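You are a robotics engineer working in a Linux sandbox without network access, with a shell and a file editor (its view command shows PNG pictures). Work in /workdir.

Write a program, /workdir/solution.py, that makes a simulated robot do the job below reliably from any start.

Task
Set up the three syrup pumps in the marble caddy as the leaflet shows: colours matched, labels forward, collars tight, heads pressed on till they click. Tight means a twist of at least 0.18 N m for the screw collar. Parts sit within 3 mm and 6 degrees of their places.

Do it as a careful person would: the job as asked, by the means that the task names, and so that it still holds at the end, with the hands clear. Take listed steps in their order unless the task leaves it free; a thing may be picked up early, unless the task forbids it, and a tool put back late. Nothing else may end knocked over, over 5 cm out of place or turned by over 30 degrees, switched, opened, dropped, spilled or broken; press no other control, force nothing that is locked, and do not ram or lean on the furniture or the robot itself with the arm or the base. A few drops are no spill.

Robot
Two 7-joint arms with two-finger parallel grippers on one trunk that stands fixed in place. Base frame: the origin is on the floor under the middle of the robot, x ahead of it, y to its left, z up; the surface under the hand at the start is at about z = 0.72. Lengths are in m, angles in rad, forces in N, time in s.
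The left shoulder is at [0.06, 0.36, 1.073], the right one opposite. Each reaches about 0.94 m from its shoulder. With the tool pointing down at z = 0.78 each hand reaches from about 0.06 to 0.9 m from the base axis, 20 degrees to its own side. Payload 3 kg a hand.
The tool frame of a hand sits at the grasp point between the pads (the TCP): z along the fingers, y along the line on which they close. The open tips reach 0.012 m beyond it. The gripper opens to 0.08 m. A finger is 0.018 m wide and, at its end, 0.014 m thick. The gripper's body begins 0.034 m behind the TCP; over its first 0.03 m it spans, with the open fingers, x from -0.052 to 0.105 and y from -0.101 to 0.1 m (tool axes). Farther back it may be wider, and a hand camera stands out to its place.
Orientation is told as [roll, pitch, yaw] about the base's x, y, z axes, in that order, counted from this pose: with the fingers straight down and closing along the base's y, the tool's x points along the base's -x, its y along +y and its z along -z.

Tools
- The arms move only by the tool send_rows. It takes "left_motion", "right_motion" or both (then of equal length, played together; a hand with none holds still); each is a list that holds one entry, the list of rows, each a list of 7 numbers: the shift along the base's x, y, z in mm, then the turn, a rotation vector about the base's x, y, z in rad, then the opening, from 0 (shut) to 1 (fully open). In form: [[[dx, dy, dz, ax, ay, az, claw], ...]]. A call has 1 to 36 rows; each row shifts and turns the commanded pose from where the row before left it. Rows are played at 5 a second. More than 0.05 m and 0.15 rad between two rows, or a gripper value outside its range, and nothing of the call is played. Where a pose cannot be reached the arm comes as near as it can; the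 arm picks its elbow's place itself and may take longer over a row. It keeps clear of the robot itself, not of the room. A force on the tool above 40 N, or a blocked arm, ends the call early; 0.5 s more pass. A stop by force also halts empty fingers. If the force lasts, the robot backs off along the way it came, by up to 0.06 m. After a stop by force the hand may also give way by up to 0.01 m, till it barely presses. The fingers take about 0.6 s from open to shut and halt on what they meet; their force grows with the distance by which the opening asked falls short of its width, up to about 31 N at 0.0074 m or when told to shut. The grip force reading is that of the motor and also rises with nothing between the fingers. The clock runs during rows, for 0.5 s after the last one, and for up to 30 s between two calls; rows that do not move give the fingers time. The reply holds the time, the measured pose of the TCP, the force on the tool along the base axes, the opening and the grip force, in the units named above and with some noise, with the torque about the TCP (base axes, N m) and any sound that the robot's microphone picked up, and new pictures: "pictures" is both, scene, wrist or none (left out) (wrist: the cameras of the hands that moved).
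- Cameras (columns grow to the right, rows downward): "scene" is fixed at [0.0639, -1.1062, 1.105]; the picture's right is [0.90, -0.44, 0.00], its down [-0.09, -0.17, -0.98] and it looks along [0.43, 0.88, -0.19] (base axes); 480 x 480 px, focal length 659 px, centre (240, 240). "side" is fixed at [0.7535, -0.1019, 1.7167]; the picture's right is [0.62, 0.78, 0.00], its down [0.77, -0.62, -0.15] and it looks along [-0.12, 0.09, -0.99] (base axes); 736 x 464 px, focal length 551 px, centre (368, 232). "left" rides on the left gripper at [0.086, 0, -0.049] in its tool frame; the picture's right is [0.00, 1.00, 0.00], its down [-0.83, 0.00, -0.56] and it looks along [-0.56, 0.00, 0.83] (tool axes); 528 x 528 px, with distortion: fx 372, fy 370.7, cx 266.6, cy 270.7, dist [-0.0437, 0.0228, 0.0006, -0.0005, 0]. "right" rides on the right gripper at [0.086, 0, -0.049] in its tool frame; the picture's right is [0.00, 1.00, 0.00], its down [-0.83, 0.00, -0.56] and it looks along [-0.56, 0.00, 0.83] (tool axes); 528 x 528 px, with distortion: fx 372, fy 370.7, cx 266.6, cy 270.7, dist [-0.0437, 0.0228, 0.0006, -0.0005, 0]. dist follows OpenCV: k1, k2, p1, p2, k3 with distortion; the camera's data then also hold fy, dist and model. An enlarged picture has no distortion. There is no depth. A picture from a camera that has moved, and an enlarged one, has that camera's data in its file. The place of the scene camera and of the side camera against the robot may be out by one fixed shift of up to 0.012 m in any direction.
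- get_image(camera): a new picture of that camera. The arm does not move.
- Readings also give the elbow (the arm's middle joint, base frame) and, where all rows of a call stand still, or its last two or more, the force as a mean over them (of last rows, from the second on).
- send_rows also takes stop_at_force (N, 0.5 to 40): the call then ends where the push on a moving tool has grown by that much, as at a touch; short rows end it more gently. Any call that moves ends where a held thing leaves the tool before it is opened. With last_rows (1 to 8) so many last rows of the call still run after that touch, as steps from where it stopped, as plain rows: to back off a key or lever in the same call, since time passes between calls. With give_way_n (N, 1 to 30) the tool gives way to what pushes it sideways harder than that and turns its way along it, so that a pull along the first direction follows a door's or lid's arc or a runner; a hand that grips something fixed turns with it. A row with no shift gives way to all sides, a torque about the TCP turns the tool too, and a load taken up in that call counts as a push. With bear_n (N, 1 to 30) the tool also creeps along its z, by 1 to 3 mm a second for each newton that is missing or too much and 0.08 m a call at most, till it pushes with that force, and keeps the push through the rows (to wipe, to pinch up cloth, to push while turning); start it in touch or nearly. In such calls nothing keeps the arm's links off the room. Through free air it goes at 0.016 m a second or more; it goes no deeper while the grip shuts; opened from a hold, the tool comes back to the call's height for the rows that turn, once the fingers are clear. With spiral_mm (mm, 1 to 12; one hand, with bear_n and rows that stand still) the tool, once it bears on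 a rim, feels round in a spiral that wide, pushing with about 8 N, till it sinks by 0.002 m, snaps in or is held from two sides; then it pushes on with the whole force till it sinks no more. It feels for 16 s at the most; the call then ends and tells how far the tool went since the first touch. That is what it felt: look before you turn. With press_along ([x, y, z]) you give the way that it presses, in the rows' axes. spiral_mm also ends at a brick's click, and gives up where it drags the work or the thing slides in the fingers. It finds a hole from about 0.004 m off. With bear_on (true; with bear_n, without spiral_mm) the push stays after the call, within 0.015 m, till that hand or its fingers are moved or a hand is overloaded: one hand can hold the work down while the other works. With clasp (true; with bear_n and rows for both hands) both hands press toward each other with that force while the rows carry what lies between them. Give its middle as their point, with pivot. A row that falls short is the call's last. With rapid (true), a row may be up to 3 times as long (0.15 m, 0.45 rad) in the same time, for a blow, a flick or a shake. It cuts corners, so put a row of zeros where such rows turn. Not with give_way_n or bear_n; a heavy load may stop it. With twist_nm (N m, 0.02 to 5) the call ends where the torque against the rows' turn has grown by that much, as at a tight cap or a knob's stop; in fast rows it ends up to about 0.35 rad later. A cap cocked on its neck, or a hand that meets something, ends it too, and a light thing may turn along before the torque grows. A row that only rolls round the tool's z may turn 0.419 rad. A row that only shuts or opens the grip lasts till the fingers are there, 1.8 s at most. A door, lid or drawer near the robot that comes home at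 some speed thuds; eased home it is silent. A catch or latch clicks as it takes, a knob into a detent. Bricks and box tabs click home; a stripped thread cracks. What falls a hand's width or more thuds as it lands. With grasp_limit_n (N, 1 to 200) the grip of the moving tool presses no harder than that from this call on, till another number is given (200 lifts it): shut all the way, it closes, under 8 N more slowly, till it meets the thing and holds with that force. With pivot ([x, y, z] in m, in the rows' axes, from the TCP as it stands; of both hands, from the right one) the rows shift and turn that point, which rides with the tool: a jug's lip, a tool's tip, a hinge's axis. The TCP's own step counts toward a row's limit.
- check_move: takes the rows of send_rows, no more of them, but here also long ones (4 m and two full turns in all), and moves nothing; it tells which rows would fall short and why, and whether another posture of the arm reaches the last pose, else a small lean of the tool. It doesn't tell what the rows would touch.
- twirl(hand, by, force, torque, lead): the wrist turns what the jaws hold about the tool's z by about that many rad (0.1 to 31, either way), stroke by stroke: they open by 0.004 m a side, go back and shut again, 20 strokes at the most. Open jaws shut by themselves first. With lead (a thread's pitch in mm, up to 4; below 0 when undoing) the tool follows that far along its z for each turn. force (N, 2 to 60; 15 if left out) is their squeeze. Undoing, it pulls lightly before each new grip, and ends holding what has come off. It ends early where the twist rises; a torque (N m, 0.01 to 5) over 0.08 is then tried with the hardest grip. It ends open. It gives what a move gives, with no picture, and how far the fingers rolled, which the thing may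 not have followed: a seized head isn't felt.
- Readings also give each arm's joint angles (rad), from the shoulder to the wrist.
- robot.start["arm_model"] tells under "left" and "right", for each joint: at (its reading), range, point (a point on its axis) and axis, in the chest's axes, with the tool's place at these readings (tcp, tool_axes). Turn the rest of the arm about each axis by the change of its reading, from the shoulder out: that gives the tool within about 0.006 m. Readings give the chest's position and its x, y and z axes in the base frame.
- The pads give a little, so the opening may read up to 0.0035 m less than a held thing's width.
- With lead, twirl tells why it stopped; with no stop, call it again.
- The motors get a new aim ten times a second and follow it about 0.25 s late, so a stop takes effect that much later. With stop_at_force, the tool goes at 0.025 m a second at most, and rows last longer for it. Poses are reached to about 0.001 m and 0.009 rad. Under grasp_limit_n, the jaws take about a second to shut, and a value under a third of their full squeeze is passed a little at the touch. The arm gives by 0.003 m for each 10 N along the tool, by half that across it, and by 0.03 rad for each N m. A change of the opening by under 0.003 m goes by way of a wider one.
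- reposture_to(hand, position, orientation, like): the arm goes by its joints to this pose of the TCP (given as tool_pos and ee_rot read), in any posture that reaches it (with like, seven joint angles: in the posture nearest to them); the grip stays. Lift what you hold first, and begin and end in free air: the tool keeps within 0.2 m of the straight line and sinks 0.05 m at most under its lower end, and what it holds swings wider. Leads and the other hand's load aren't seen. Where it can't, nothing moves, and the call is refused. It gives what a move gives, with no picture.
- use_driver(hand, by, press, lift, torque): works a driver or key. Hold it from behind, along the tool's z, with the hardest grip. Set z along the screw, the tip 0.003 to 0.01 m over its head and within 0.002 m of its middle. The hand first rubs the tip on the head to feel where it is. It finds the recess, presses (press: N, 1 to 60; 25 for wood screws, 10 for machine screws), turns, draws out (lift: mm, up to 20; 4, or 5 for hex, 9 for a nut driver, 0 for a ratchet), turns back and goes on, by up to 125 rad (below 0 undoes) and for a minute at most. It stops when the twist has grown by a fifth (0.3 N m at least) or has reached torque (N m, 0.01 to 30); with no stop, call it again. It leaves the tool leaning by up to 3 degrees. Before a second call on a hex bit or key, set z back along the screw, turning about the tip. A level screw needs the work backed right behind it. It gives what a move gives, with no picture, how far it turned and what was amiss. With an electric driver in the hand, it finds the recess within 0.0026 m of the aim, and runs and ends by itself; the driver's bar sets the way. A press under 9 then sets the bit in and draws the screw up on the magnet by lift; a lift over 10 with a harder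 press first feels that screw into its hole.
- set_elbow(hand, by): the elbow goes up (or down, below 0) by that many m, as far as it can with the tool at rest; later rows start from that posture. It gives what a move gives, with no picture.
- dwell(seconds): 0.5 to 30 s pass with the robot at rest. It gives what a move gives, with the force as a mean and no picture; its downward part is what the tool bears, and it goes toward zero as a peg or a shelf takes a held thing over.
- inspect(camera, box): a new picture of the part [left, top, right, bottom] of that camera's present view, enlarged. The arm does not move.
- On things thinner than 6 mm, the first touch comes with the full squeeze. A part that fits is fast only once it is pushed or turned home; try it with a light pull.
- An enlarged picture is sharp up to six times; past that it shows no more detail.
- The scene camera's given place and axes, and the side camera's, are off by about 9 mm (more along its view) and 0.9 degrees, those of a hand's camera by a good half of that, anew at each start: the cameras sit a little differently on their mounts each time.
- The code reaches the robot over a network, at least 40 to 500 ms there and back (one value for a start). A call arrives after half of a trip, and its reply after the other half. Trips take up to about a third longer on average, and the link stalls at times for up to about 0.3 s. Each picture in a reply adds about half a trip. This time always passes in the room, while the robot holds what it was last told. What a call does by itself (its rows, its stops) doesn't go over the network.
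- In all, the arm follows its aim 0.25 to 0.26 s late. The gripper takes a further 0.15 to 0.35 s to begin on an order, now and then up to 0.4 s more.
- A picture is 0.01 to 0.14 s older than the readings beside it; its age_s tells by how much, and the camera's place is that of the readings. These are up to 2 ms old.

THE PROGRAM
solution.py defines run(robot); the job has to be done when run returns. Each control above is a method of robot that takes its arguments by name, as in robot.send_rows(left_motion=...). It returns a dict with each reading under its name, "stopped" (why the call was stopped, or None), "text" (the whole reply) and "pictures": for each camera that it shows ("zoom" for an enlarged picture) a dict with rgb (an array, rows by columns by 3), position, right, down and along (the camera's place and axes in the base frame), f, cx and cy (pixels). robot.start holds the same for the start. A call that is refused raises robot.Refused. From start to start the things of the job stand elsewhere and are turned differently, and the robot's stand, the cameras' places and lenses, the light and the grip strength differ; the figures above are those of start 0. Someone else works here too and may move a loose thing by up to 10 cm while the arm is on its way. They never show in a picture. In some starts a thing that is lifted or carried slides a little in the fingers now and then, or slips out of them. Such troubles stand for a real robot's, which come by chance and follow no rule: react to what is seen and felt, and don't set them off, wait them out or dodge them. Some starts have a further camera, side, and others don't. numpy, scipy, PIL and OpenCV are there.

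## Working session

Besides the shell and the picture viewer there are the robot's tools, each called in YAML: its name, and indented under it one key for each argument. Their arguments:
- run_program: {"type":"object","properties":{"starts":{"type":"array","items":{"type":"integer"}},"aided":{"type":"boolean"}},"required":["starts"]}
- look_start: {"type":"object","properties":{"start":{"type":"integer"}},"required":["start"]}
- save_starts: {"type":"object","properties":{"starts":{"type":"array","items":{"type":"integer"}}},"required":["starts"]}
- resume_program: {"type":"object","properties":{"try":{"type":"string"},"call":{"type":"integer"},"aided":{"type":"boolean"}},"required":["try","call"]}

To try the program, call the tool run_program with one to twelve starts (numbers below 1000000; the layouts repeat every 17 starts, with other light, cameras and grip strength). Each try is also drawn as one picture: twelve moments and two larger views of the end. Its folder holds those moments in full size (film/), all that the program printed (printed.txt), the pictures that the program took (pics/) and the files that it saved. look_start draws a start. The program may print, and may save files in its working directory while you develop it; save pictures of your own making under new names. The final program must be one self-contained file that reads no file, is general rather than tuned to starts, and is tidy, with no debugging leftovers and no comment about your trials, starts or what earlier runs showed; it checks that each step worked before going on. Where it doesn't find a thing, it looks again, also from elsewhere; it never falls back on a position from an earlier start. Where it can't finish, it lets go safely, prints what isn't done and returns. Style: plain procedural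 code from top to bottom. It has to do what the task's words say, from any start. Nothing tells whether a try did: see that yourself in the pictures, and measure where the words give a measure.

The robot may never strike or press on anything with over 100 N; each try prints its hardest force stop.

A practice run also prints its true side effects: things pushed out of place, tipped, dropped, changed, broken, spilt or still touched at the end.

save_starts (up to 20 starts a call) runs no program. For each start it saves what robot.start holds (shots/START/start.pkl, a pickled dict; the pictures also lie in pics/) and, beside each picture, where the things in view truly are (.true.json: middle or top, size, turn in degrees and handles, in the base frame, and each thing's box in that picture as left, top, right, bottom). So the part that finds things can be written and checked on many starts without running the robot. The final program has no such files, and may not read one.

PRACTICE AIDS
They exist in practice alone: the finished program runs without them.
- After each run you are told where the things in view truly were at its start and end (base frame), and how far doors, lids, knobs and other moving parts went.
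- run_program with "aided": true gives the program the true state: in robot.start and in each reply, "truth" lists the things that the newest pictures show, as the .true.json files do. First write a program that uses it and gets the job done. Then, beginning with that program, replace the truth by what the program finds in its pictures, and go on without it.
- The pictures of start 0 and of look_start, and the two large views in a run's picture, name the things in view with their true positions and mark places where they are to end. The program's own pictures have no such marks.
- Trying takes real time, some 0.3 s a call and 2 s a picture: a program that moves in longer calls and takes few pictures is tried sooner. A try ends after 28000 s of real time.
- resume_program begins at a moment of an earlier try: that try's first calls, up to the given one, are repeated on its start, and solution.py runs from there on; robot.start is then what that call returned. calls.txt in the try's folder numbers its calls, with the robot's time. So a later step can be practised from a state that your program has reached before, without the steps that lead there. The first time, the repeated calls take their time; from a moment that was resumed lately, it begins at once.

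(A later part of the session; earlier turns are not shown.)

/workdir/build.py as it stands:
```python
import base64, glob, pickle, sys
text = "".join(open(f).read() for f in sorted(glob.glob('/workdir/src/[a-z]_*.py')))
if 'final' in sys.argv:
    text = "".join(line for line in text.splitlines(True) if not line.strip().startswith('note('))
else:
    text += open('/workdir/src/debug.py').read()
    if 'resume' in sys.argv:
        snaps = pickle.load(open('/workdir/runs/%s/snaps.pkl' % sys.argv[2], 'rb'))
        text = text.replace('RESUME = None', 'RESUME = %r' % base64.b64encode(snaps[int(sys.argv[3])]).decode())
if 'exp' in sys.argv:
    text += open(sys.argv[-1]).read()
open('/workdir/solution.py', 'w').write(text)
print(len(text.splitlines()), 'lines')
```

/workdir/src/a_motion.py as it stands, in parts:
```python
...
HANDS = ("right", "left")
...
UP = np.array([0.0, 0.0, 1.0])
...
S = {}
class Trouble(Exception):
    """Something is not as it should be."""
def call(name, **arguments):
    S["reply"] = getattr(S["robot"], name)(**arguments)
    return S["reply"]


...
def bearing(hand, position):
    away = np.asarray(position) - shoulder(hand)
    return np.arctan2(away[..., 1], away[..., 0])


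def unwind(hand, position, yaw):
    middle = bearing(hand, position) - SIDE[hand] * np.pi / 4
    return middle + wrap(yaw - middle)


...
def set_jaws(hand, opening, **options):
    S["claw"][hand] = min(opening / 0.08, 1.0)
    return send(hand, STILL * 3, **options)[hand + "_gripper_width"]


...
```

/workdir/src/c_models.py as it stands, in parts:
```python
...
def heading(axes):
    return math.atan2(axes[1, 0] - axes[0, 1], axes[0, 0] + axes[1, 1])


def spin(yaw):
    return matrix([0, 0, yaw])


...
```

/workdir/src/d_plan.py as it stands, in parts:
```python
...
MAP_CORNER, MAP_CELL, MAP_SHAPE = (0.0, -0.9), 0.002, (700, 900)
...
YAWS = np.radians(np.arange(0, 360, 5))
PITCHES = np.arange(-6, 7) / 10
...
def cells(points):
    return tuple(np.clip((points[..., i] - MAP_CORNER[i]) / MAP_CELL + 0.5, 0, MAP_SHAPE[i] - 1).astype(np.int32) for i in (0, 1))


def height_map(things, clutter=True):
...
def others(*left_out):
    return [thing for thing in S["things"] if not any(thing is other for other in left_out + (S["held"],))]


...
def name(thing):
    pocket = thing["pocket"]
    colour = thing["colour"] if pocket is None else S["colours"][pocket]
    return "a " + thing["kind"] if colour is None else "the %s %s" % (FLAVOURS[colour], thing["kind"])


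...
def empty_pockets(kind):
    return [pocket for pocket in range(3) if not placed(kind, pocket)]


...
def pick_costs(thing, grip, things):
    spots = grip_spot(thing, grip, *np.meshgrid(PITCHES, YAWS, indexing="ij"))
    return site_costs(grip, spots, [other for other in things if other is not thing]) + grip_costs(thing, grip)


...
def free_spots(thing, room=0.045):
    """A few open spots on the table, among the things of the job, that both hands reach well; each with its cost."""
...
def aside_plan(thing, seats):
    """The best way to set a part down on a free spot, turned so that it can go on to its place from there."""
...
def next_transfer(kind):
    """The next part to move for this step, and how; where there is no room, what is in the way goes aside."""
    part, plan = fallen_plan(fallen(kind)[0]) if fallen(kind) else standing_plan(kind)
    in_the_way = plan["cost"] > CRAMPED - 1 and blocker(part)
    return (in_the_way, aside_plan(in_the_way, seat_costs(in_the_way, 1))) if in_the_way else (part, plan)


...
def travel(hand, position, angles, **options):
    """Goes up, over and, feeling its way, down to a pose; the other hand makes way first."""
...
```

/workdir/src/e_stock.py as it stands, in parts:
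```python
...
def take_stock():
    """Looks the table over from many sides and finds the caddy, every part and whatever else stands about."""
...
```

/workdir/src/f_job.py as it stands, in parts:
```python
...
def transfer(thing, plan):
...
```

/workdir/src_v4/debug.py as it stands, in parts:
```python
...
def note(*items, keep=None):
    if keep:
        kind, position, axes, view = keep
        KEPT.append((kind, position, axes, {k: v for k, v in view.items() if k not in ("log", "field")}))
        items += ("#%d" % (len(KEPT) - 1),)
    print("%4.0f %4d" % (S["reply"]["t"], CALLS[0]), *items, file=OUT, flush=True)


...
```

```bash
cd /workdir && grep -h "  down \[" runs/0[23]*/out.txt | python -c "
import sys,re,numpy as np
d=sorted(np.linalg.norm(np.array(re.search(r'down \[(.*?)\]',l)[1].split(),float)) for l in sys.stdin); print(len(d),d[-5:])"
cat > tmp/x7.py <<'EOF'


DROPS = set()
ROUNDS = 8
plain_fit, plain_fallen_plan = fit_part, fallen_plan


def fallen_plan(thing):
    _, plan = plain_fallen_plan(thing)
    note("  would", plan)
    if thing["kind"] not in DROPS:
        DROPS.add(thing["kind"])
        aside = aside_plan(thing, np.where(PITCHES < 0.45, np.inf, 0)[:, None])
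        plan = aside if aside["cost"] < 15 else plan
    return thing, plan


def fit_part(hand, pocket, yaw):
    thing = S["held"]
    kind = thing["kind"]
    if kind in DROPS:
        return plain_fit(hand, pocket, yaw)
    DROPS.add(kind)
    rng = np.random.default_rng(int(S["reply"]["t"] * 100))
    spot = free_spots(dict(thing, kind="bottle", p=np.array([0.5, 0, 0.72])))[0][0]
    top = height_map(others())
    best = None
    for pitch, yaw in itertools.product((-0.55, 0.55), np.linspace(-1.5, 1.5, 13)):
        yaw = unwind(hand, spot, bearing(hand, spot) + yaw)
        way = spin(yaw)[:, 0] * np.sign(pitch)
        line_ = spot + way * np.linspace(-0.07, 0.09, 17)[:, None]
        room = cv2.distanceTransform((top < 0.722).astype(np.uint8), cv2.DIST_L2, 5)[cells(line_)].min() * MAP_CELL
        score = min(room, 0.06) - 5 * max(0.33 - line_[:, 0].min(), 0) + rng.uniform(0, 0.01)
        best = max(best, (score, pitch, yaw)) if best else (score, pitch, yaw)
    angles = np.array([0, S["hold"]["pitch"] + best[1], best[2]])
    travel(hand, spot + UP * 0.135, angles)
    set_jaws(hand, 0.07)
    call("dwell", seconds=2.0)
    note("DROP", name(thing), spot, angles)
    raise Trouble("dropped")


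def do_job():
    take_stock()
    for _ in range(20):
        if not empty_pockets("bottle"):
            break
        thing, plan = next_transfer("bottle")
        if "bottle" not in DROPS and "pocket" in plan:
            costs = pick_costs(thing, "bottle", others()) + 5 * abs(PITCHES[:, None]) + 10 * abs(np.cos(2 * (YAWS - heading(thing["R"]))))
            h, i, j = np.unravel_index(costs.argmin(), costs.shape)
            plan.update(hand=HANDS[h], pitch=PITCHES[i], pick_yaw=YAWS[j])
        transfer(thing, plan)
    for _ in range(6):
        if len(empty_pockets("pump")) < 3:
            break
        transfer(*next_transfer("pump"))
EOF
python build.py exp tmp/x7.py
```

```text
420 [np.float64(1.15300477015492), np.float64(1.2135439835457138), np.float64(1.5114982633135903), np.float64(1.6477363259939377), np.float64(161.08856308875562)]
1725 lines
```

run_program:
  starts: [0,8,16,5]
  aided: true

```text
start 0: the program ran to its end; ended at 1329 s after 466 calls; force stops 0; side effects: none; picture: runs/035_start0/film.png
truly, at the start (base frame, m): marble syrup caddy middle [0.655, -0.055, 0.737], turned -90.0 degrees; square chocolate bottle middle [0.67, 0.138, 0.784], turned 92.0 degrees; brown neck ring middle [0.467, -0.108, 0.724], turned -105.0 degrees; syrup pump middle [0.58, 0.203, 0.801], turned -90.0 degrees; square caramel bottle middle [0.754, 0.022, 0.784], turned 0.0 degrees; orange neck ring middle [0.54, -0.068, 0.724], turned -141.0 degrees; syrup pump middle [0.645, 0.203, 0.801], turned -90.0 degrees; square vanilla bottle middle [0.503, 0.114, 0.784], turned 60.0 degrees; yellow neck ring middle [0.775, -0.147, 0.724], turned 0.0 degrees; syrup pump middle [0.71, 0.203, 0.801], turned -90.0 degrees; screw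 collar middle [0.697, -0.318, 0.729], turned -134.0 degrees; pump head middle [0.591, -0.331, 0.732], turned 15.0 degrees; screw collar middle [0.561, -0.241, 0.729], turned -19.0 degrees; pump head middle [0.459, -0.273, 0.732], turned 94.0 degrees; screw collar middle [0.522, 0.002, 0.729], turned -136.0 degrees; pump head middle [0.673, -0.231, 0.732], turned 18.0 degrees
truly, at the end (base frame, m): marble syrup caddy middle [0.655, -0.055, 0.737], turned -90.0 degrees; square chocolate bottle middle [0.656, 0.03, 0.794], turned -90.0 degrees; brown neck ring middle [0.467, -0.108, 0.724], turned -105.0 degrees; syrup pump middle [0.58, 0.203, 0.801], turned -90.0 degrees; square caramel bottle middle [0.656, -0.055, 0.794], turned -89.0 degrees; orange neck ring middle [0.54, -0.068, 0.724], turned -141.0 degrees; syrup pump middle [0.645, 0.203, 0.801], turned -90.0 degrees; square vanilla bottle middle [0.656, -0.14, 0.794], turned -90.0 degrees; yellow neck ring middle [0.775, -0.147, 0.724], turned 0.0 degrees; syrup pump middle [0.656, 0.03, 0.819], turned 56.0 degrees; screw collar middle [0.697, -0.318, 0.729], turned -134.0 degrees; pump head middle [0.591, -0.331, 0.732], turned 15.0 degrees; screw collar middle [0.561, -0.241, 0.729], turned -19.0 degrees; pump head middle [0.459, -0.273, 0.732], turned 94.0 degrees; screw collar middle [0.522, 0.002, 0.729], turned -136.0 degrees; pump head middle [0.673, -0.231, 0.732], turned 18.0 degrees
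dropped
dropped
not done: the ring in pocket 1
not done: the ring in pocket 2
not done: the ring in pocket 3
not done: the pump in pocket 2
not done: the pump in pocket 3
not done: the collar in pocket 1
not done: the collar in pocket 2
not done: the collar in pocket 3
not done: the head in pocket 1
not done: the head in pocket 2
not done: the head in pocket 3

start 8: the program ran to its end; ended at 1148 s after 449 calls; force stops 0; side effects: none; picture: runs/035_start8/film.png
truly, at the start (base frame, m): marble syrup caddy middle [0.629, -0.034, 0.737], turned -94.0 degrees; square chocolate bottle middle [0.764, 0.027, 0.784], turned -132.0 degrees; brown neck ring middle [0.52, -0.012, 0.724], turned -66.0 degrees; syrup pump middle [0.497, 0.197, 0.801], turned -91.0 degrees; square caramel bottle middle [0.395, -0.016, 0.784], turned -69.0 degrees; orange neck ring middle [0.63, -0.259, 0.724], turned -22.0 degrees; syrup pump middle [0.562, 0.197, 0.801], turned -91.0 degrees; square vanilla bottle middle [0.408, 0.122, 0.784], turned 117.0 degrees; yellow neck ring middle [0.75, -0.146, 0.724], turned -160.0 degrees; syrup pump middle [0.627, 0.196, 0.801], turned -91.0 degrees; screw collar middle [0.522, -0.197, 0.729], turned 86.0 degrees; pump head middle [0.448, -0.304, 0.732], turned 60.0 degrees; screw collar middle [0.599, -0.344, 0.729], turned 105.0 degrees; pump head middle [0.751, -0.284, 0.732], turned 165.0 degrees; screw collar middle [0.715, -0.353, 0.729], turned 12.0 degrees; pump head middle [0.434, -0.106, 0.732], turned -11.0 degrees
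truly, at the end (base frame, m): marble syrup caddy middle [0.629, -0.034, 0.737], turned -94.0 degrees; square chocolate bottle middle [0.635, 0.052, 0.794], turned -95.0 degrees; brown neck ring middle [0.52, -0.012, 0.724], turned -66.0 degrees; syrup pump middle [0.497, 0.197, 0.801], turned -91.0 degrees; square caramel bottle middle [0.629, -0.035, 0.794], turned -94.0 degrees; orange neck ring middle [0.63, -0.259, 0.724], turned -22.0 degrees; syrup pump middle [0.624, -0.119, 0.819], turned 179.0 degrees; square vanilla bottle middle [0.624, -0.12, 0.794], turned -94.0 degrees; yellow neck ring middle [0.75, -0.146, 0.724], turned -160.0 degrees; syrup pump middle [0.627, 0.196, 0.801], turned -91.0 degrees; screw collar middle [0.522, -0.197, 0.729], turned 86.0 degrees; pump head middle [0.448, -0.304, 0.732], turned 60.0 degrees; screw collar middle [0.599, -0.344, 0.729], turned 105.0 degrees; pump head middle [0.751, -0.284, 0.732], turned 165.0 degrees; screw collar middle [0.715, -0.353, 0.729], turned 12.0 degrees; pump head middle [0.434, -0.106, 0.732], turned -11.0 degrees
dropped
dropped
not done: the ring in pocket 1
not done: the ring in pocket 2
not done: the ring in pocket 3
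not done: the pump in pocket 1
not done: the pump in pocket 2
not done: the collar in pocket 1
not done: the collar in pocket 2
not done: the collar in pocket 3
not done: the head in pocket 1
not done: the head in pocket 2
not done: the head in pocket 3

start 16: the program ran to its end; ended at 1195 s after 481 calls; force stops 0; side effects: none; picture: runs/035_start16/film.png
truly, at the start (base frame, m): marble syrup caddy middle [0.635, -0.078, 0.737], turned -87.0 degrees; square chocolate bottle middle [0.461, -0.165, 0.784], turned 10.0 degrees; brown neck ring middle [0.745, -0.171, 0.724], turned 16.0 degrees; syrup pump middle [0.643, 0.198, 0.801], turned -88.0 degrees; square caramel bottle middle [0.491, 0.114, 0.784], turned 92.0 degrees; orange neck ring middle [0.533, -0.264, 0.724], turned -63.0 degrees; syrup pump middle [0.707, 0.2, 0.801], turned -88.0 degrees; square vanilla bottle middle [0.436, 0.003, 0.784], turned 122.0 degrees; yellow neck ring middle [0.375, 0.088, 0.724], turned 147.0 degrees; syrup pump middle [0.772, 0.203, 0.801], turned -88.0 degrees; screw collar middle [0.596, -0.288, 0.729], turned -91.0 degrees; pump head middle [0.736, -0.253, 0.732], turned -52.0 degrees; screw collar middle [0.545, -0.152, 0.729], turned -78.0 degrees; pump head middle [0.422, -0.286, 0.732], turned -131.0 degrees; screw collar middle [0.769, -0.005, 0.729], turned 68.0 degrees; pump head middle [0.554, -0.353, 0.732], turned 80.0 degrees
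truly, at the end (base frame, m): marble syrup caddy middle [0.635, -0.078, 0.737], turned -87.0 degrees; square chocolate bottle middle [0.631, 0.007, 0.794], turned -86.0 degrees; brown neck ring middle [0.745, -0.171, 0.724], turned 16.0 degrees; syrup pump middle [0.643, 0.198, 0.801], turned -88.0 degrees; square caramel bottle middle [0.635, -0.078, 0.794], turned -87.0 degrees; orange neck ring middle [0.533, -0.264, 0.724], turned -63.0 degrees; syrup pump middle [0.635, -0.077, 0.819], turned -155.0 degrees; square vanilla bottle middle [0.639, -0.163, 0.794], turned -86.0 degrees; yellow neck ring middle [0.375, 0.088, 0.724], turned 147.0 degrees; syrup pump middle [0.772, 0.203, 0.801], turned -88.0 degrees; screw collar middle [0.596, -0.288, 0.729], turned -91.0 degrees; pump head middle [0.736, -0.253, 0.732], turned -52.0 degrees; screw collar middle [0.545, -0.152, 0.729], turned -78.0 degrees; pump head middle [0.422, -0.286, 0.732], turned -131.0 degrees; screw collar middle [0.769, -0.005, 0.729], turned 68.0 degrees; pump head middle [0.554, -0.353, 0.732], turned 80.0 degrees
dropped
dropped
not done: the ring in pocket 1
not done: the ring in pocket 2
not done: the ring in pocket 3
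not done: the pump in pocket 1
not done: the pump in pocket 3
not done: the collar in pocket 1
not done: the collar in pocket 2
not done: the collar in pocket 3
not done: the head in pocket 1
not done: the head in pocket 2
not done: the head in pocket 3

start 5: the program ran to its end; ended at 1288 s after 473 calls; force stops 0; side effects: none; picture: runs/035_start5/film.png
truly, at the start (base frame, m): marble syrup caddy middle [0.671, -0.056, 0.737], turned -92.0 degrees; square chocolate bottle middle [0.726, 0.124, 0.784], turned 23.0 degrees; brown neck ring middle [0.577, 0.027, 0.724], turned -137.0 degrees; syrup pump middle [0.581, 0.203, 0.801], turned -92.0 degrees; square caramel bottle middle [0.473, 0.169, 0.784], turned 42.0 degrees; orange neck ring middle [0.54, -0.187, 0.724], turned -147.0 degrees; syrup pump middle [0.646, 0.202, 0.801], turned -92.0 degrees; square vanilla bottle middle [0.784, -0.147, 0.784], turned -52.0 degrees; yellow neck ring middle [0.537, -0.278, 0.724], turned -36.0 degrees; syrup pump middle [0.711, 0.2, 0.801], turned -92.0 degrees; screw collar middle [0.474, 0.062, 0.729], turned 11.0 degrees; pump head middle [0.447, -0.269, 0.732], turned -161.0 degrees; screw collar middle [0.701, -0.258, 0.729], turned 13.0 degrees; pump head middle [0.78, -0.298, 0.732], turned 119.0 degrees; screw collar middle [0.759, -0.035, 0.729], turned 90.0 degrees; pump head middle [0.669, -0.359, 0.732], turned -93.0 degrees
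truly, at the end (base frame, m): marble syrup caddy middle [0.671, -0.056, 0.737], turned -92.0 degrees; square chocolate bottle middle [0.674, 0.029, 0.794], turned -92.0 degrees; brown neck ring middle [0.577, 0.027, 0.724], turned -137.0 degrees; syrup pump middle [0.581, 0.203, 0.801], turned -92.0 degrees; square caramel bottle middle [0.671, -0.056, 0.794], turned -92.0 degrees; orange neck ring middle [0.54, -0.187, 0.724], turned -147.0 degrees; syrup pump middle [0.646, 0.202, 0.801], turned -92.0 degrees; square vanilla bottle middle [0.668, -0.142, 0.794], turned -91.0 degrees; yellow neck ring middle [0.537, -0.278, 0.724], turned -36.0 degrees; syrup pump middle [0.674, 0.029, 0.819], turned -99.0 degrees; screw collar middle [0.474, 0.062, 0.729], turned 11.0 degrees; pump head middle [0.447, -0.269, 0.732], turned -161.0 degrees; screw collar middle [0.701, -0.258, 0.729], turned 13.0 degrees; pump head middle [0.78, -0.298, 0.732], turned 119.0 degrees; screw collar middle [0.759, -0.035, 0.729], turned 90.0 degrees; pump head middle [0.669, -0.359, 0.732], turned -93.0 degrees
dropped
dropped
not done: the ring in pocket 1
not done: the ring in pocket 2
not done: the ring in pocket 3
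not done: the pump in pocket 2
not done: the pump in pocket 3
not done: the collar in pocket 1
not done: the collar in pocket 2
not done: the collar in pocket 3
not done: the head in pocket 1
not done: the head in pocket 2
not done: the head in pocket 3
```

```bash
cd /workdir; for s in 0 8 16 5; do echo "== $s"; grep -E "DROP|transfer a |TROUBLE|reply|set down|over|END" runs/035_start$s/out.txt | cut -c1-230; done
```

```text
== 0
 210   62 DROP the vanilla bottle [0.41  0.101 0.72 ] [ 0.    -0.548 -1.387]
 210   62 TROUBLE dropped
 377  121 transfer a edgewise bottle [0.399 0.154 0.72 ] {'cost': 1.67, 'hand': 'right', 'pitch': -0.1, 'grip': 'edgewise bottle', 'pick_yaw': 1.75, 'place_yaw': 6.98, 'spot': [0.41, 0.1, 0.72]}
 424  124   over (array([0.399, 0.152, 0.875]), array([ 0.002, -0.101,  1.742])) [-1.134, -0.906, 1.983, 1.95, 1.122, 1.007, -1.44]
 472  145   set down [ 0.108 -0.611  0.2  ]
 478  147 transfer a edgewise bottle [0.41 0.1  0.72] {'cost': 6.49, 'hand': 'left', 'pitch': 0.6, 'grip': 'edgewise bottle', 'upright': True, 'pick_yaw': 0.71, 'place_yaw': 5.15, 'spot': [0.41, 0.1, 0.72]}
 539  170   set down [0.064 0.56  0.988]
 967  333 transfer a pump [0.71  0.203 0.728] {'cost': 0.11, 'hand': 'left', 'pitch': 0.0, 'grip': 'pump', 'pick_yaw': 5.59, 'place_yaw': 4.89, 'pocket': 1}
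1015  350 DROP a pump [0.41  0.061 0.72 ] [ 0.    -0.543 -1.957]
1015  350 TROUBLE dropped
1201  421 transfer a lying pump [0.416 0.075 0.72 ] {'cost': 10.03, 'hand': 'left', 'pitch': 0.6, 'grip': 'lying pump', 'upright': True, 'pick_yaw': 1.17, 'place_yaw': 5.15, 'pocket': 0}
1329  466 END real 1558 s cpu 506 4 done
== 8
 224   72 DROP the vanilla bottle [ 0.395 -0.212  0.72 ] [ 0.    -0.546 -2.541]
 224   72 TROUBLE dropped
 377  130 transfer a edgewise bottle [ 0.432 -0.188  0.72 ] {'cost': 7.64, 'hand': 'right', 'pitch': 0.6, 'grip': 'edgewise bottle', 'upright': True, 'pick_yaw': 0.57, 'place_yaw': 2.62, 'spot': [0.4, -0.21, 0.72]}
 422  134   over (array([ 0.431, -0.189,  0.875]), array([0.003, 0.597, 0.571])) [-1.414, -0.899, 1.815, 2.213, 0.672, 1.461, -0.688]
 466  156   set down [ 0.025 -0.057  1.377]
 820  312 transfer a pump [0.562 0.197 0.728] {'cost': 0.12, 'hand': 'left', 'pitch': 0.0, 'grip': 'pump', 'pick_yaw': 5.76, 'place_yaw': 4.97, 'pocket': 0}
 866  331     reply: None thud
 869  332 DROP a pump [ 0.415 -0.212  0.72 ] [ 0.    -0.555 -2.266]
 869  332 TROUBLE dropped
1032  402 transfer a lying pump [ 0.437 -0.188  0.72 ] {'cost': 10.54, 'hand': 'right', 'pitch': 0.5, 'grip': 'lying pump', 'upright': True, 'pick_yaw': 0.88, 'place_yaw': 0.96, 'pocket': 2}
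1148  449 END real 1480 s cpu 477 4 done
== 16
 198   66 DROP the vanilla bottle [ 0.374 -0.041  0.72 ] [ 0.    -0.555  1.043]
 198   66 TROUBLE dropped
 335  122 transfer a bottle [ 0.462 -0.165  0.72 ] {'cost': 1.41, 'hand': 'right', 'pitch': 0.0, 'grip': 'bottle', 'pick_yaw': 1.22, 'place_yaw': 1.22, 'spot': [0.45, -0.2, 0.72]}
 379  125   over (array([ 0.46 , -0.165,  0.922]), array([-0.002,  0.003,  1.218])) [-1.018, -0.557, 1.515, 2.515, 0.785, 0.836, -1.323]
 410  144   set down [ 0.107 -0.565  0.302]
 415  146 transfer a edgewise bottle [ 0.348 -0.089  0.72 ] {'cost': 8.49, 'hand': 'left', 'pitch': 0.6, 'grip': 'edgewise bottle', 'upright': True, 'pick_yaw': 4.22, 'place_yaw': 5.15, 'spot': [0.37, -0.05, 0.72]}
 431  149   over (array([ 0.348, -0.089,  0.874]), array([-0.002,  0.599, -2.063])) [-0.881, -1.073, 1.89, 1.986, 0.543, 1.171, -1.335]
 473  171   set down [0.764 0.241 1.288]
 661  226   over (array([ 0.377, -0.051,  0.922]), array([0.   , 0.004, 0.526])) [-0.604, -0.305, 1.419, 2.555, 0.482, 0.696, -0.099]
 827  327 transfer a pump [0.707 0.2   0.728] {'cost': 0.51, 'hand': 'left', 'pitch': 0.0, 'grip': 'pump', 'pick_yaw': 5.59, 'place_yaw': 4.89, 'pocket': 1}
 877  344     reply: None thud
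 879  345 DROP a pump [ 0.374 -0.021  0.72 ] [ 0.    -0.554 -2.131]
 879  345 TROUBLE dropped
1038  415 transfer a lying pump [ 0.378 -0.013  0.72 ] {'cost': 1.31, 'hand': 'right', 'pitch': 0.0, 'grip': 'lying pump', 'pick_yaw': 1.05, 'place_yaw': 1.4, 'spot': [0.37, -0.07, 0.72]}
1115  435   set down [-0.242  0.176 -0.002]
1120  437 transfer a lying pump [ 0.378 -0.072  0.72 ] {'cost': 9.65, 'hand': 'right', 'pitch': 0.6, 'grip': 'lying pump', 'upright': True, 'pick_yaw': 1.36, 'place_yaw': 1.05, 'pocket': 1}
1195  481 END real 1558 s cpu 498 4 done
== 5
 208   63 DROP the caramel bottle [ 0.41 -0.01  0.72] [ 0.     0.555 -0.064]
 208   63 TROUBLE dropped
 368  121 transfer a lying bottle [ 0.451 -0.038  0.72 ] {'cost': 1.83, 'hand': 'left', 'pitch': 0.0, 'grip': 'lying bottle', 'pick_yaw': 6.2, 'place_yaw': 11.78, 'spot': [0.41, -0.03, 0.72]}
 443  139   set down [ 0.498 -0.143  0.099]
 448  141 transfer a lying bottle [ 0.41 -0.03  0.72] {'cost': 6.93, 'hand': 'left', 'pitch': 0.6, 'grip': 'lying bottle', 'upright': True, 'pick_yaw': -0.75, 'place_yaw': 4.89, 'spot': [0.41, -0.03, 0.72]}
 495  163   set down [-0.242  0.087  1.366]
 883  316 transfer a pump [0.711 0.199 0.728] {'cost': 0.18, 'hand': 'left', 'pitch': 0.0, 'grip': 'pump', 'pick_yaw': 5.32, 'place_yaw': 4.89, 'pocket': 1}
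 929  332     reply: None thud
 932  333 DROP a pump [0.41 0.16 0.72] [ 0.     0.557 -1.77 ]
 932  333 TROUBLE dropped
1112  403 transfer a lying pump [0.403 0.111 0.72 ] {'cost': 1.47, 'hand': 'left', 'pitch': 0.0, 'grip': 'lying pump', 'pick_yaw': 4.54, 'place_yaw': 9.6, 'spot': [0.41, -0.08, 0.72]}
1189  423   set down [ 0.357 -0.169 -0.098]
1194  425 transfer a lying pump [ 0.411 -0.08   0.72 ] {'cost': 9.68, 'hand': 'left', 'pitch': 0.6, 'grip': 'lying pump', 'upright': True, 'pick_yaw': 3.3, 'place_yaw': 5.15, 'pocket': 0}
1288  473 END real 1479 s cpu 456 4 done
```

```bash
cd /workdir && cp -r src src_v5 && python build.py final && python -c "import pyflakes" ; python - <<'EOF'
import ast,re,collections
src=open('/workdir/solution.py').read(); tree=ast.parse(src)
names=collections.Counter(n.id for n in ast.walk(tree) if isinstance(n,ast.Name) and isinstance(n.ctx,ast.Load))
for n in tree.body:
    if isinstance(n,ast.FunctionDef):
        if not names[n.name]: print('unused function',n.name)
        st={x.id for x in ast.walk(n) if isinstance(x,ast.Name) and isinstance(x.ctx,ast.Store)}|{a.arg for a in n.args.args}
        ld={x.id for x in ast.walk(n) if isinstance(x,ast.Name) and isinstance(x.ctx,ast.Load)}
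        if st-ld-{'_'}: print(n.name,st-ld-{'_'})
    elif isinstance(n,ast.Assign):
        for x in ast.walk(n.targets[0]):
            if isinstance(x,ast.Name) and not names[x.id]: print('unused const',x.id)
L=src.splitlines()
print(collections.Counter(len(l)//10*10 for l in L if len(l)>119))
for i,l in enumerate(L):
    if len(l)>130: print(i+1,len(l),l.strip())
print([n.name for n in tree.body if isinstance(n,ast.FunctionDef) and not ast.get_docstring(n)])
EOF
```

```text
1571 lines
unused function run
Counter({120: 41, 130: 21, 140: 2})
364 132 "pump": np.vstack([rod((0, 0, 2), (0, 0, 66), 2.6, spacing=3), rod((0, 0, 82), (0, 0, 108), 7.5), circle(113, 12.25, "outside"),
370 132 NEAR_PUMP = np.vstack([circle(146, 3.4), circle(132, 6.4), circle(114, 11.65), circle(132, 4, "outside"), circle(114, 7, "outside"),
372 134 LIFTED_PUMP = np.vstack([circle(114, 11.8, "outside"), rod((0, 0, 116), (0, 0, 131), 7), rod((0, 0, 82), (0, 0, 104), 7.5, spacing=3),
644 136 body = [carried(HAND_BODY, positions, axes)] + [np.float32(middle)[:, None] + np.float32(radius * BOWL) for middle, radius in balls]
780 141 return site_costs(kind, over(kind, pocket, REST[kind] if kind == "collar" else DONE[kind]), around, turn) + (PITCHES[:, None] / 0.3) ** 2
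817 135 for spot, spot_cost in free_spots(thing, max(0.045, np.linalg.norm((np.vstack(solids(thing)) - thing["p"])[:, :2], axis=1).max())):
824 132 plans.append({"cost": first.min() + min(second.min(), 20) + spot_cost + 0.05 * abs(wrap(YAWS[steps])), "hand": HANDS[h],
825 132 "pitch": PITCHES[i], "grip": grip, "pick_yaw": YAWS[j], "place_yaw": YAWS[j] + YAWS[steps], "spot": spot})
881 135 pairings = [list(enumerate(order)) for order in itertools.permutations(pockets) if all(pair in plans for pair in enumerate(order))]
918 136 load = (np.vstack(solids(S["held"])) - UP * SLIDE / 2 - start) @ matrix(start_angles) @ TOOL_DOWN if S["held"] else np.zeros((1, 3))
924 137 swept = np.concatenate(arm_points(hand, points, axes, 0.08 * max(S["claw"][hand], 0.5)) + (carried(load, points, axes),), axis=1)
983 133 if not (go_over(hand, position, np.zeros(3)) or fly(hand, position, np.zeros(3)) or tool(hand)[0][1] * SIDE[hand] > y - 0.1):
1022 133 turn = 0 if model is MOUTH else {"caddy": 6, "bottle": 20, "head": 35, **dict.fromkeys(FALLEN, 12)}.get(thing["kind"], 0) * reach
1023 141 fits = [fit(model, thing["p"], spin(heading(thing["R"])), views, [reach * share, reach * share, lift, 0, 0, turn]) for share in (0.4, 1)]
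1112 139 costs = np.array([pose_costs(hand, position + 0 * sight, pitches, yaws, 0.08, maps) + awkward + (hand != S["hand"]) for hand in HANDS])
1117 134 return [make_view(hand, travel(hand, position, [0, pitches[best], unwind(hand, position, yaws[best])], rest=3, pictures="wrist"))]
1122 137 return [tints(patch(np.linspace(-15, 15, 7), [-23.2], heights), [0, -1, 0], bottle["p"], bottle["R"] @ spin(face * np.pi / 2), views)
1238 135 S["held"].update(p=point + matrix(angles) @ hold["offset"], R=matrix(angles) @ matrix([0, -hold["pitch"], 0]) @ spin(hold["turn"]))
1355 133 readings = [send(hand, STILL * 3, bear_n=7, press_along=DOWNWARD, bear_on=True)] + [call("dwell", seconds=0.5) for _ in range(3)]
['call', 'wrap', 'matrix', 'shoulder', 'bearing', 'unwind', 'tool', 'send', 'move', 'rise', 'settle', 'set_jaws', 'project', 'sample', 'place_camera', 'mask_fingers', 'make_view', 'look', 'levelled_grey', 'ray_gaps', 'circle', 'line', 'rod', 'frame', 'rounded_box', 'laid_down', 'solids', 'heading', 'spin', 'edge_profiles', 'patch', 'cells', 'height_map', 'widened', 'obstacles', 'others', 'wrist_centres', 'carried', 'grip_height', 'grips', 'name', 'loose', 'fallen', 'placed', 'empty_pockets', 'outside', 'support', 'pocket_middle', 'finished_stacks', 'pick_costs', 'easiest_pick', 'park', 'new_thing', 'middle_of', 'ring_shade', 'pocket_colours', 'find_parts', 'shut_on', 'set_down', 'is_seated', 'askew', 'fit_part', 'transfer', 'is_done', 'do_job', 'still_holding', 'put_back', 'put_aside', 'run']Traceback (most recent call last):
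  File "<string>", line 1, in <module>
    import pyflakes
ModuleNotFoundError: No module named 'pyflakes'
```

```bash
cd /workdir && for f in src/[a-f]_*.py; do awk -v f=$(basename $f | cut -c1) 'length>120 && $1 !~ /^note\(/ {print f":"NR": "$0}' $f; done
```

```text
a:81:     count = math.ceil(1.5 * max(np.linalg.norm(position - start) / 0.035, np.linalg.norm(angles - start_angles) / 0.13, 0.6))
b:40:                    for z, half, thick in ((0.012 + margin, 0.009, 0.015), (-0.008, 0.0105, 0.02), (-0.034, 0.0115, 0.03))
b:52:             "K": np.array([[picture["f"], 0, picture["cx"]], [0, picture.get("fy", picture["f"]), picture["cy"]], [0, 0, 1]]),
b:131:     rays = np.dstack(np.meshgrid(np.arange(-264, 264) / 372, np.arange(-264, 264) / 372) + (np.ones((528, 528)),)) @ axes.T
c:17:     return np.c_[start + share * (end - start), np.tile(np.r_[(end - start) / length, faces[0], faces[1], radius], (count, 1))]
c:59:                        + [frame(x, 0, 34, 24.1, 24.1) for x in POCKETS] + [frame(x, -33, 34, 24.7, 4.5) for x in POCKETS]),
c:65:     "collar": np.vstack([circle(19, 17), circle(18.9, 7.6), circle(1, 16.9, "outside"), rod((0, 0, 2), (0, 0, 16), 17.5)]),
c:66:     "head": np.vstack([circle(24, 11), circle(22.3, 12.9), circle(0, 10.5, "outside"), rod((0, -14, 19.4), (0, -32, 19.4), 2.9)]),
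c:70:     "pump": np.vstack([rod((0, 0, 2), (0, 0, 66), 2.6, spacing=3), rod((0, 0, 82), (0, 0, 108), 7.5), circle(113, 12.25, "outside"),
c:76: NEAR_PUMP = np.vstack([circle(146, 3.4), circle(132, 6.4), circle(114, 11.65), circle(132, 4, "outside"), circle(114, 7, "outside"),
c:78: LIFTED_PUMP = np.vstack([circle(114, 11.8, "outside"), rod((0, 0, 116), (0, 0, 131), 7), rod((0, 0, 82), (0, 0, 104), 7.5, spacing=3),
c:79:                          circle(79.6, 7.6, "outside"), rod((0, 0, 2), (0, 0, 66), 2.6, spacing=4), circle(0.6, 2.5, "outside")])
c:135:     return (field[..., 0] * (normals[:, :1] ** 2 - normals[:, 1:] ** 2) + field[..., 1] * 2 * normals[:, :1] * normals[:, 1:])
c:160:                 pull = np.column_stack([((project(view, points + e * 1e-5) - pixels) * normals).sum(1) / 1e-5 for e in np.eye(3)])
c:204:     xs, ys = (low + step * (np.arange(int((high - low) / step + 2 * half) // 4 * 4) - half) for low, high in (box[:2], box[2:]))
c:215:             np.add.at(kernel, (-rows, -columns), -np.exp(-2j * (np.arctan2(edges[:, 4], edges[:, 3]) + yaw)) / len(level))
c:223:         found.append((np.array([xs[column + half], ys[row + half], z]), spin(best_yaw[row + half, column + half]), best.max()))
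d:8: GRIPS = {"bottle": (0.025, 0.118, 0.100), "ring": (0.038, 0.0, 0.0), "rim": (0.038, 0.0, 0.0), "pump": (0.014, 0.129, 0.114),
d:14: # The heights of a part's foot over the table: where it enters its place, where the fit gets narrow, at rest, and when done.
d:46: BOWL = np.vstack([circle(-50 * math.cos(angle), 50 * math.sin(angle))[::4, :3] for angle in np.arange(0.1, 1.6, 0.24)]) / 50
d:50:     return tuple(np.clip((points[..., i] - MAP_CORNER[i]) / MAP_CELL + 0.5, 0, MAP_SHAPE[i] - 1).astype(np.int32) for i in (0, 1))
d:94:     rise, toward = UP - span * span[:, 2:], np.minimum((UPPER_ARM ** 2 - FOREARM ** 2 + length ** 2) / (2 * length), UPPER_ARM)
d:95:     elbow = shoulder(hand) + span * toward + rise / np.linalg.norm(rise, axis=1)[:, None] * np.sqrt(UPPER_ARM ** 2 - toward ** 2)
d:97:     balls = ([(end, 0.048), ((end + wrist) / 2, 0.05)] + [(wrist + shift * inward, 0.054) for shift in (-0.01, 0.035, 0.08)]
d:99:                 for share, shift, radius in ((0.12, 0.09, 0.042), (0.25, 0.085, 0.04), (0.4, 0.06, 0.045), (0.55, 0.01, 0.06))])
d:101:     body = [carried(HAND_BODY, positions, axes)] + [np.float32(middle)[:, None] + np.float32(radius * BOWL) for middle, radius in balls]
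d:211:     """Prefers the plain grips, keeps the fingers off a head's spout or square on its tip, and square on a fallen part."""
d:237:     return site_costs(kind, over(kind, pocket, REST[kind] if kind == "collar" else DONE[kind]), around, turn) + (PITCHES[:, None] / 0.3) ** 2
d:274:     for spot, spot_cost in free_spots(thing, max(0.045, np.linalg.norm((np.vstack(solids(thing)) - thing["p"])[:, :2], axis=1).max())):
d:281:             plans.append({"cost": first.min() + min(second.min(), 20) + spot_cost + 0.05 * abs(wrap(YAWS[steps])), "hand": HANDS[h],
d:282:                           "pitch": PITCHES[i], "grip": grip, "pick_yaw": YAWS[j], "place_yaw": YAWS[j] + YAWS[steps], "spot": spot})
d:293:     return min(near, key=lambda other: min(easiest_pick(thing, others(other)), 50) + np.linalg.norm(other["p"] - thing["p"]))
d:313:     """The best way to take a fallen part with the hand leaning one way, and to set it upright with it leaning the other:
d:314:     a pump in its place, a bottle on a free spot. Where the hand has no room to lean, the part first goes aside as it lies."""
d:321:     seats = np.array([site_costs(grip, foot, others(thing), lean=-math.acos(axes[2, 2])) + cost for _, foot, cost in goals])
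d:338:     pairings = [list(enumerate(order)) for order in itertools.permutations(pockets) if all(pair in plans for pair in enumerate(order))]
d:375:     load = (np.vstack(solids(S["held"])) - UP * SLIDE / 2 - start) @ matrix(start_angles) @ TOOL_DOWN if S["held"] else np.zeros((1, 3))
d:381:         swept = np.concatenate(arm_points(hand, points, axes, 0.08 * max(S["claw"][hand], 0.5)) + (carried(load, points, axes),), axis=1)
d:397:         call("reposture_to", hand=hand, position=[*(shoulder(hand) + 0.56 * spin(away)[:, 0])[:2].tolist(), float(high)],
d:416:     """Goes over to above a pose, setting the arm's posture right where that is needed; tells whether the hand got there."""
d:443:         if not (go_over(hand, position, np.zeros(3)) or fly(hand, position, np.zeros(3)) or tool(hand)[0][1] * SIDE[hand] > y - 0.1):
e:37:     turn = 0 if model is MOUTH else {"caddy": 6, "bottle": 20, "head": 35, **dict.fromkeys(FALLEN, 12)}.get(thing["kind"], 0) * reach
e:38:     fits = [fit(model, thing["p"], spin(heading(thing["R"])), views, [reach * share, reach * share, lift, 0, 0, turn]) for share in (0.4, 1)]
e:100:     return shade(*(tints(circle(z, radius)[:, :3], UP, ring["p"], ring["R"], views) for z, radius in ((9, 16.5), (0, 30))))
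e:118:     return sort_colours([shade(*(tints(patch(x + strip, [y], [34]), UP, caddy["p"], caddy["R"], views) for y in (-33, 33)))
e:131:     costs = np.array([pose_costs(hand, position + 0 * sight, pitches, yaws, 0.08, maps) + awkward + (hand != S["hand"]) for hand in HANDS])
e:136:     return [make_view(hand, travel(hand, position, [0, pitches[best], unwind(hand, position, yaws[best])], rest=3, pictures="wrist"))]
e:141:     return [tints(patch(np.linspace(-15, 15, 7), [-23.2], heights), [0, -1, 0], bottle["p"], bottle["R"] @ spin(face * np.pi / 2), views)
e:148:     return np.array([middle_of((white - band - 0.4 * np.maximum(low - white, 0))[:, 2], np.nan) for low, white, band in faces])
e:152:     """Makes the face with the label the bottle's front, looking at doubtful faces from close by; gives the band's shade."""
e:228:         for thing, colour in zip(loose(kind), sort_colours(shades, [S["colours"][pocket] for pocket in empty_pockets(kind)])):
f:25:     S["hold"].update(offset=matrix(angles).T @ (position - point), pitch=pitch, turn=heading(matrix([0, pitch, 0]) @ local))
f:31:     S["held"].update(p=point + matrix(angles) @ hold["offset"], R=matrix(angles) @ matrix([0, -hold["pitch"], 0]) @ spin(hold["turn"]))
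f:42:     """Makes sure that the part is still in the fingers and sees whether it has slid down in them; gives how well it shows."""
f:48:     scores = np.array([max(match(model, foot - UP * slide + across * side, thing["R"], [view]) for side in (-0.0004, 0, 0.0004))
f:72:     angles, height, was, was_heading = np.array([0, pitch, yaw]), grip_height(grip, pitch), thing["p"], heading(thing["R"])
f:123:     """Holds the part over its place and measures that from two heights; gives the yaw at which the part faces forward."""
f:154:     readings = [send(hand, STILL * 3, bear_n=7, press_along=DOWNWARD, bear_on=True)] + [call("dwell", seconds=0.5) for _ in range(3)]
f:163:     """Lowers the held part into its place; where it lands on an edge it steps off that edge, or backs out and looks again."""
f:225:         collar["p"] = np.r_[(collar["p"] + point)[:2] / 2, max(collar["p"][2] - PITCH_OF_THREAD * (yaw - angles[2]) / (2 * np.pi),
f:261:     """Takes a head that sits on its stem square to its spout, turns the spout to the front and presses the head home."""
```

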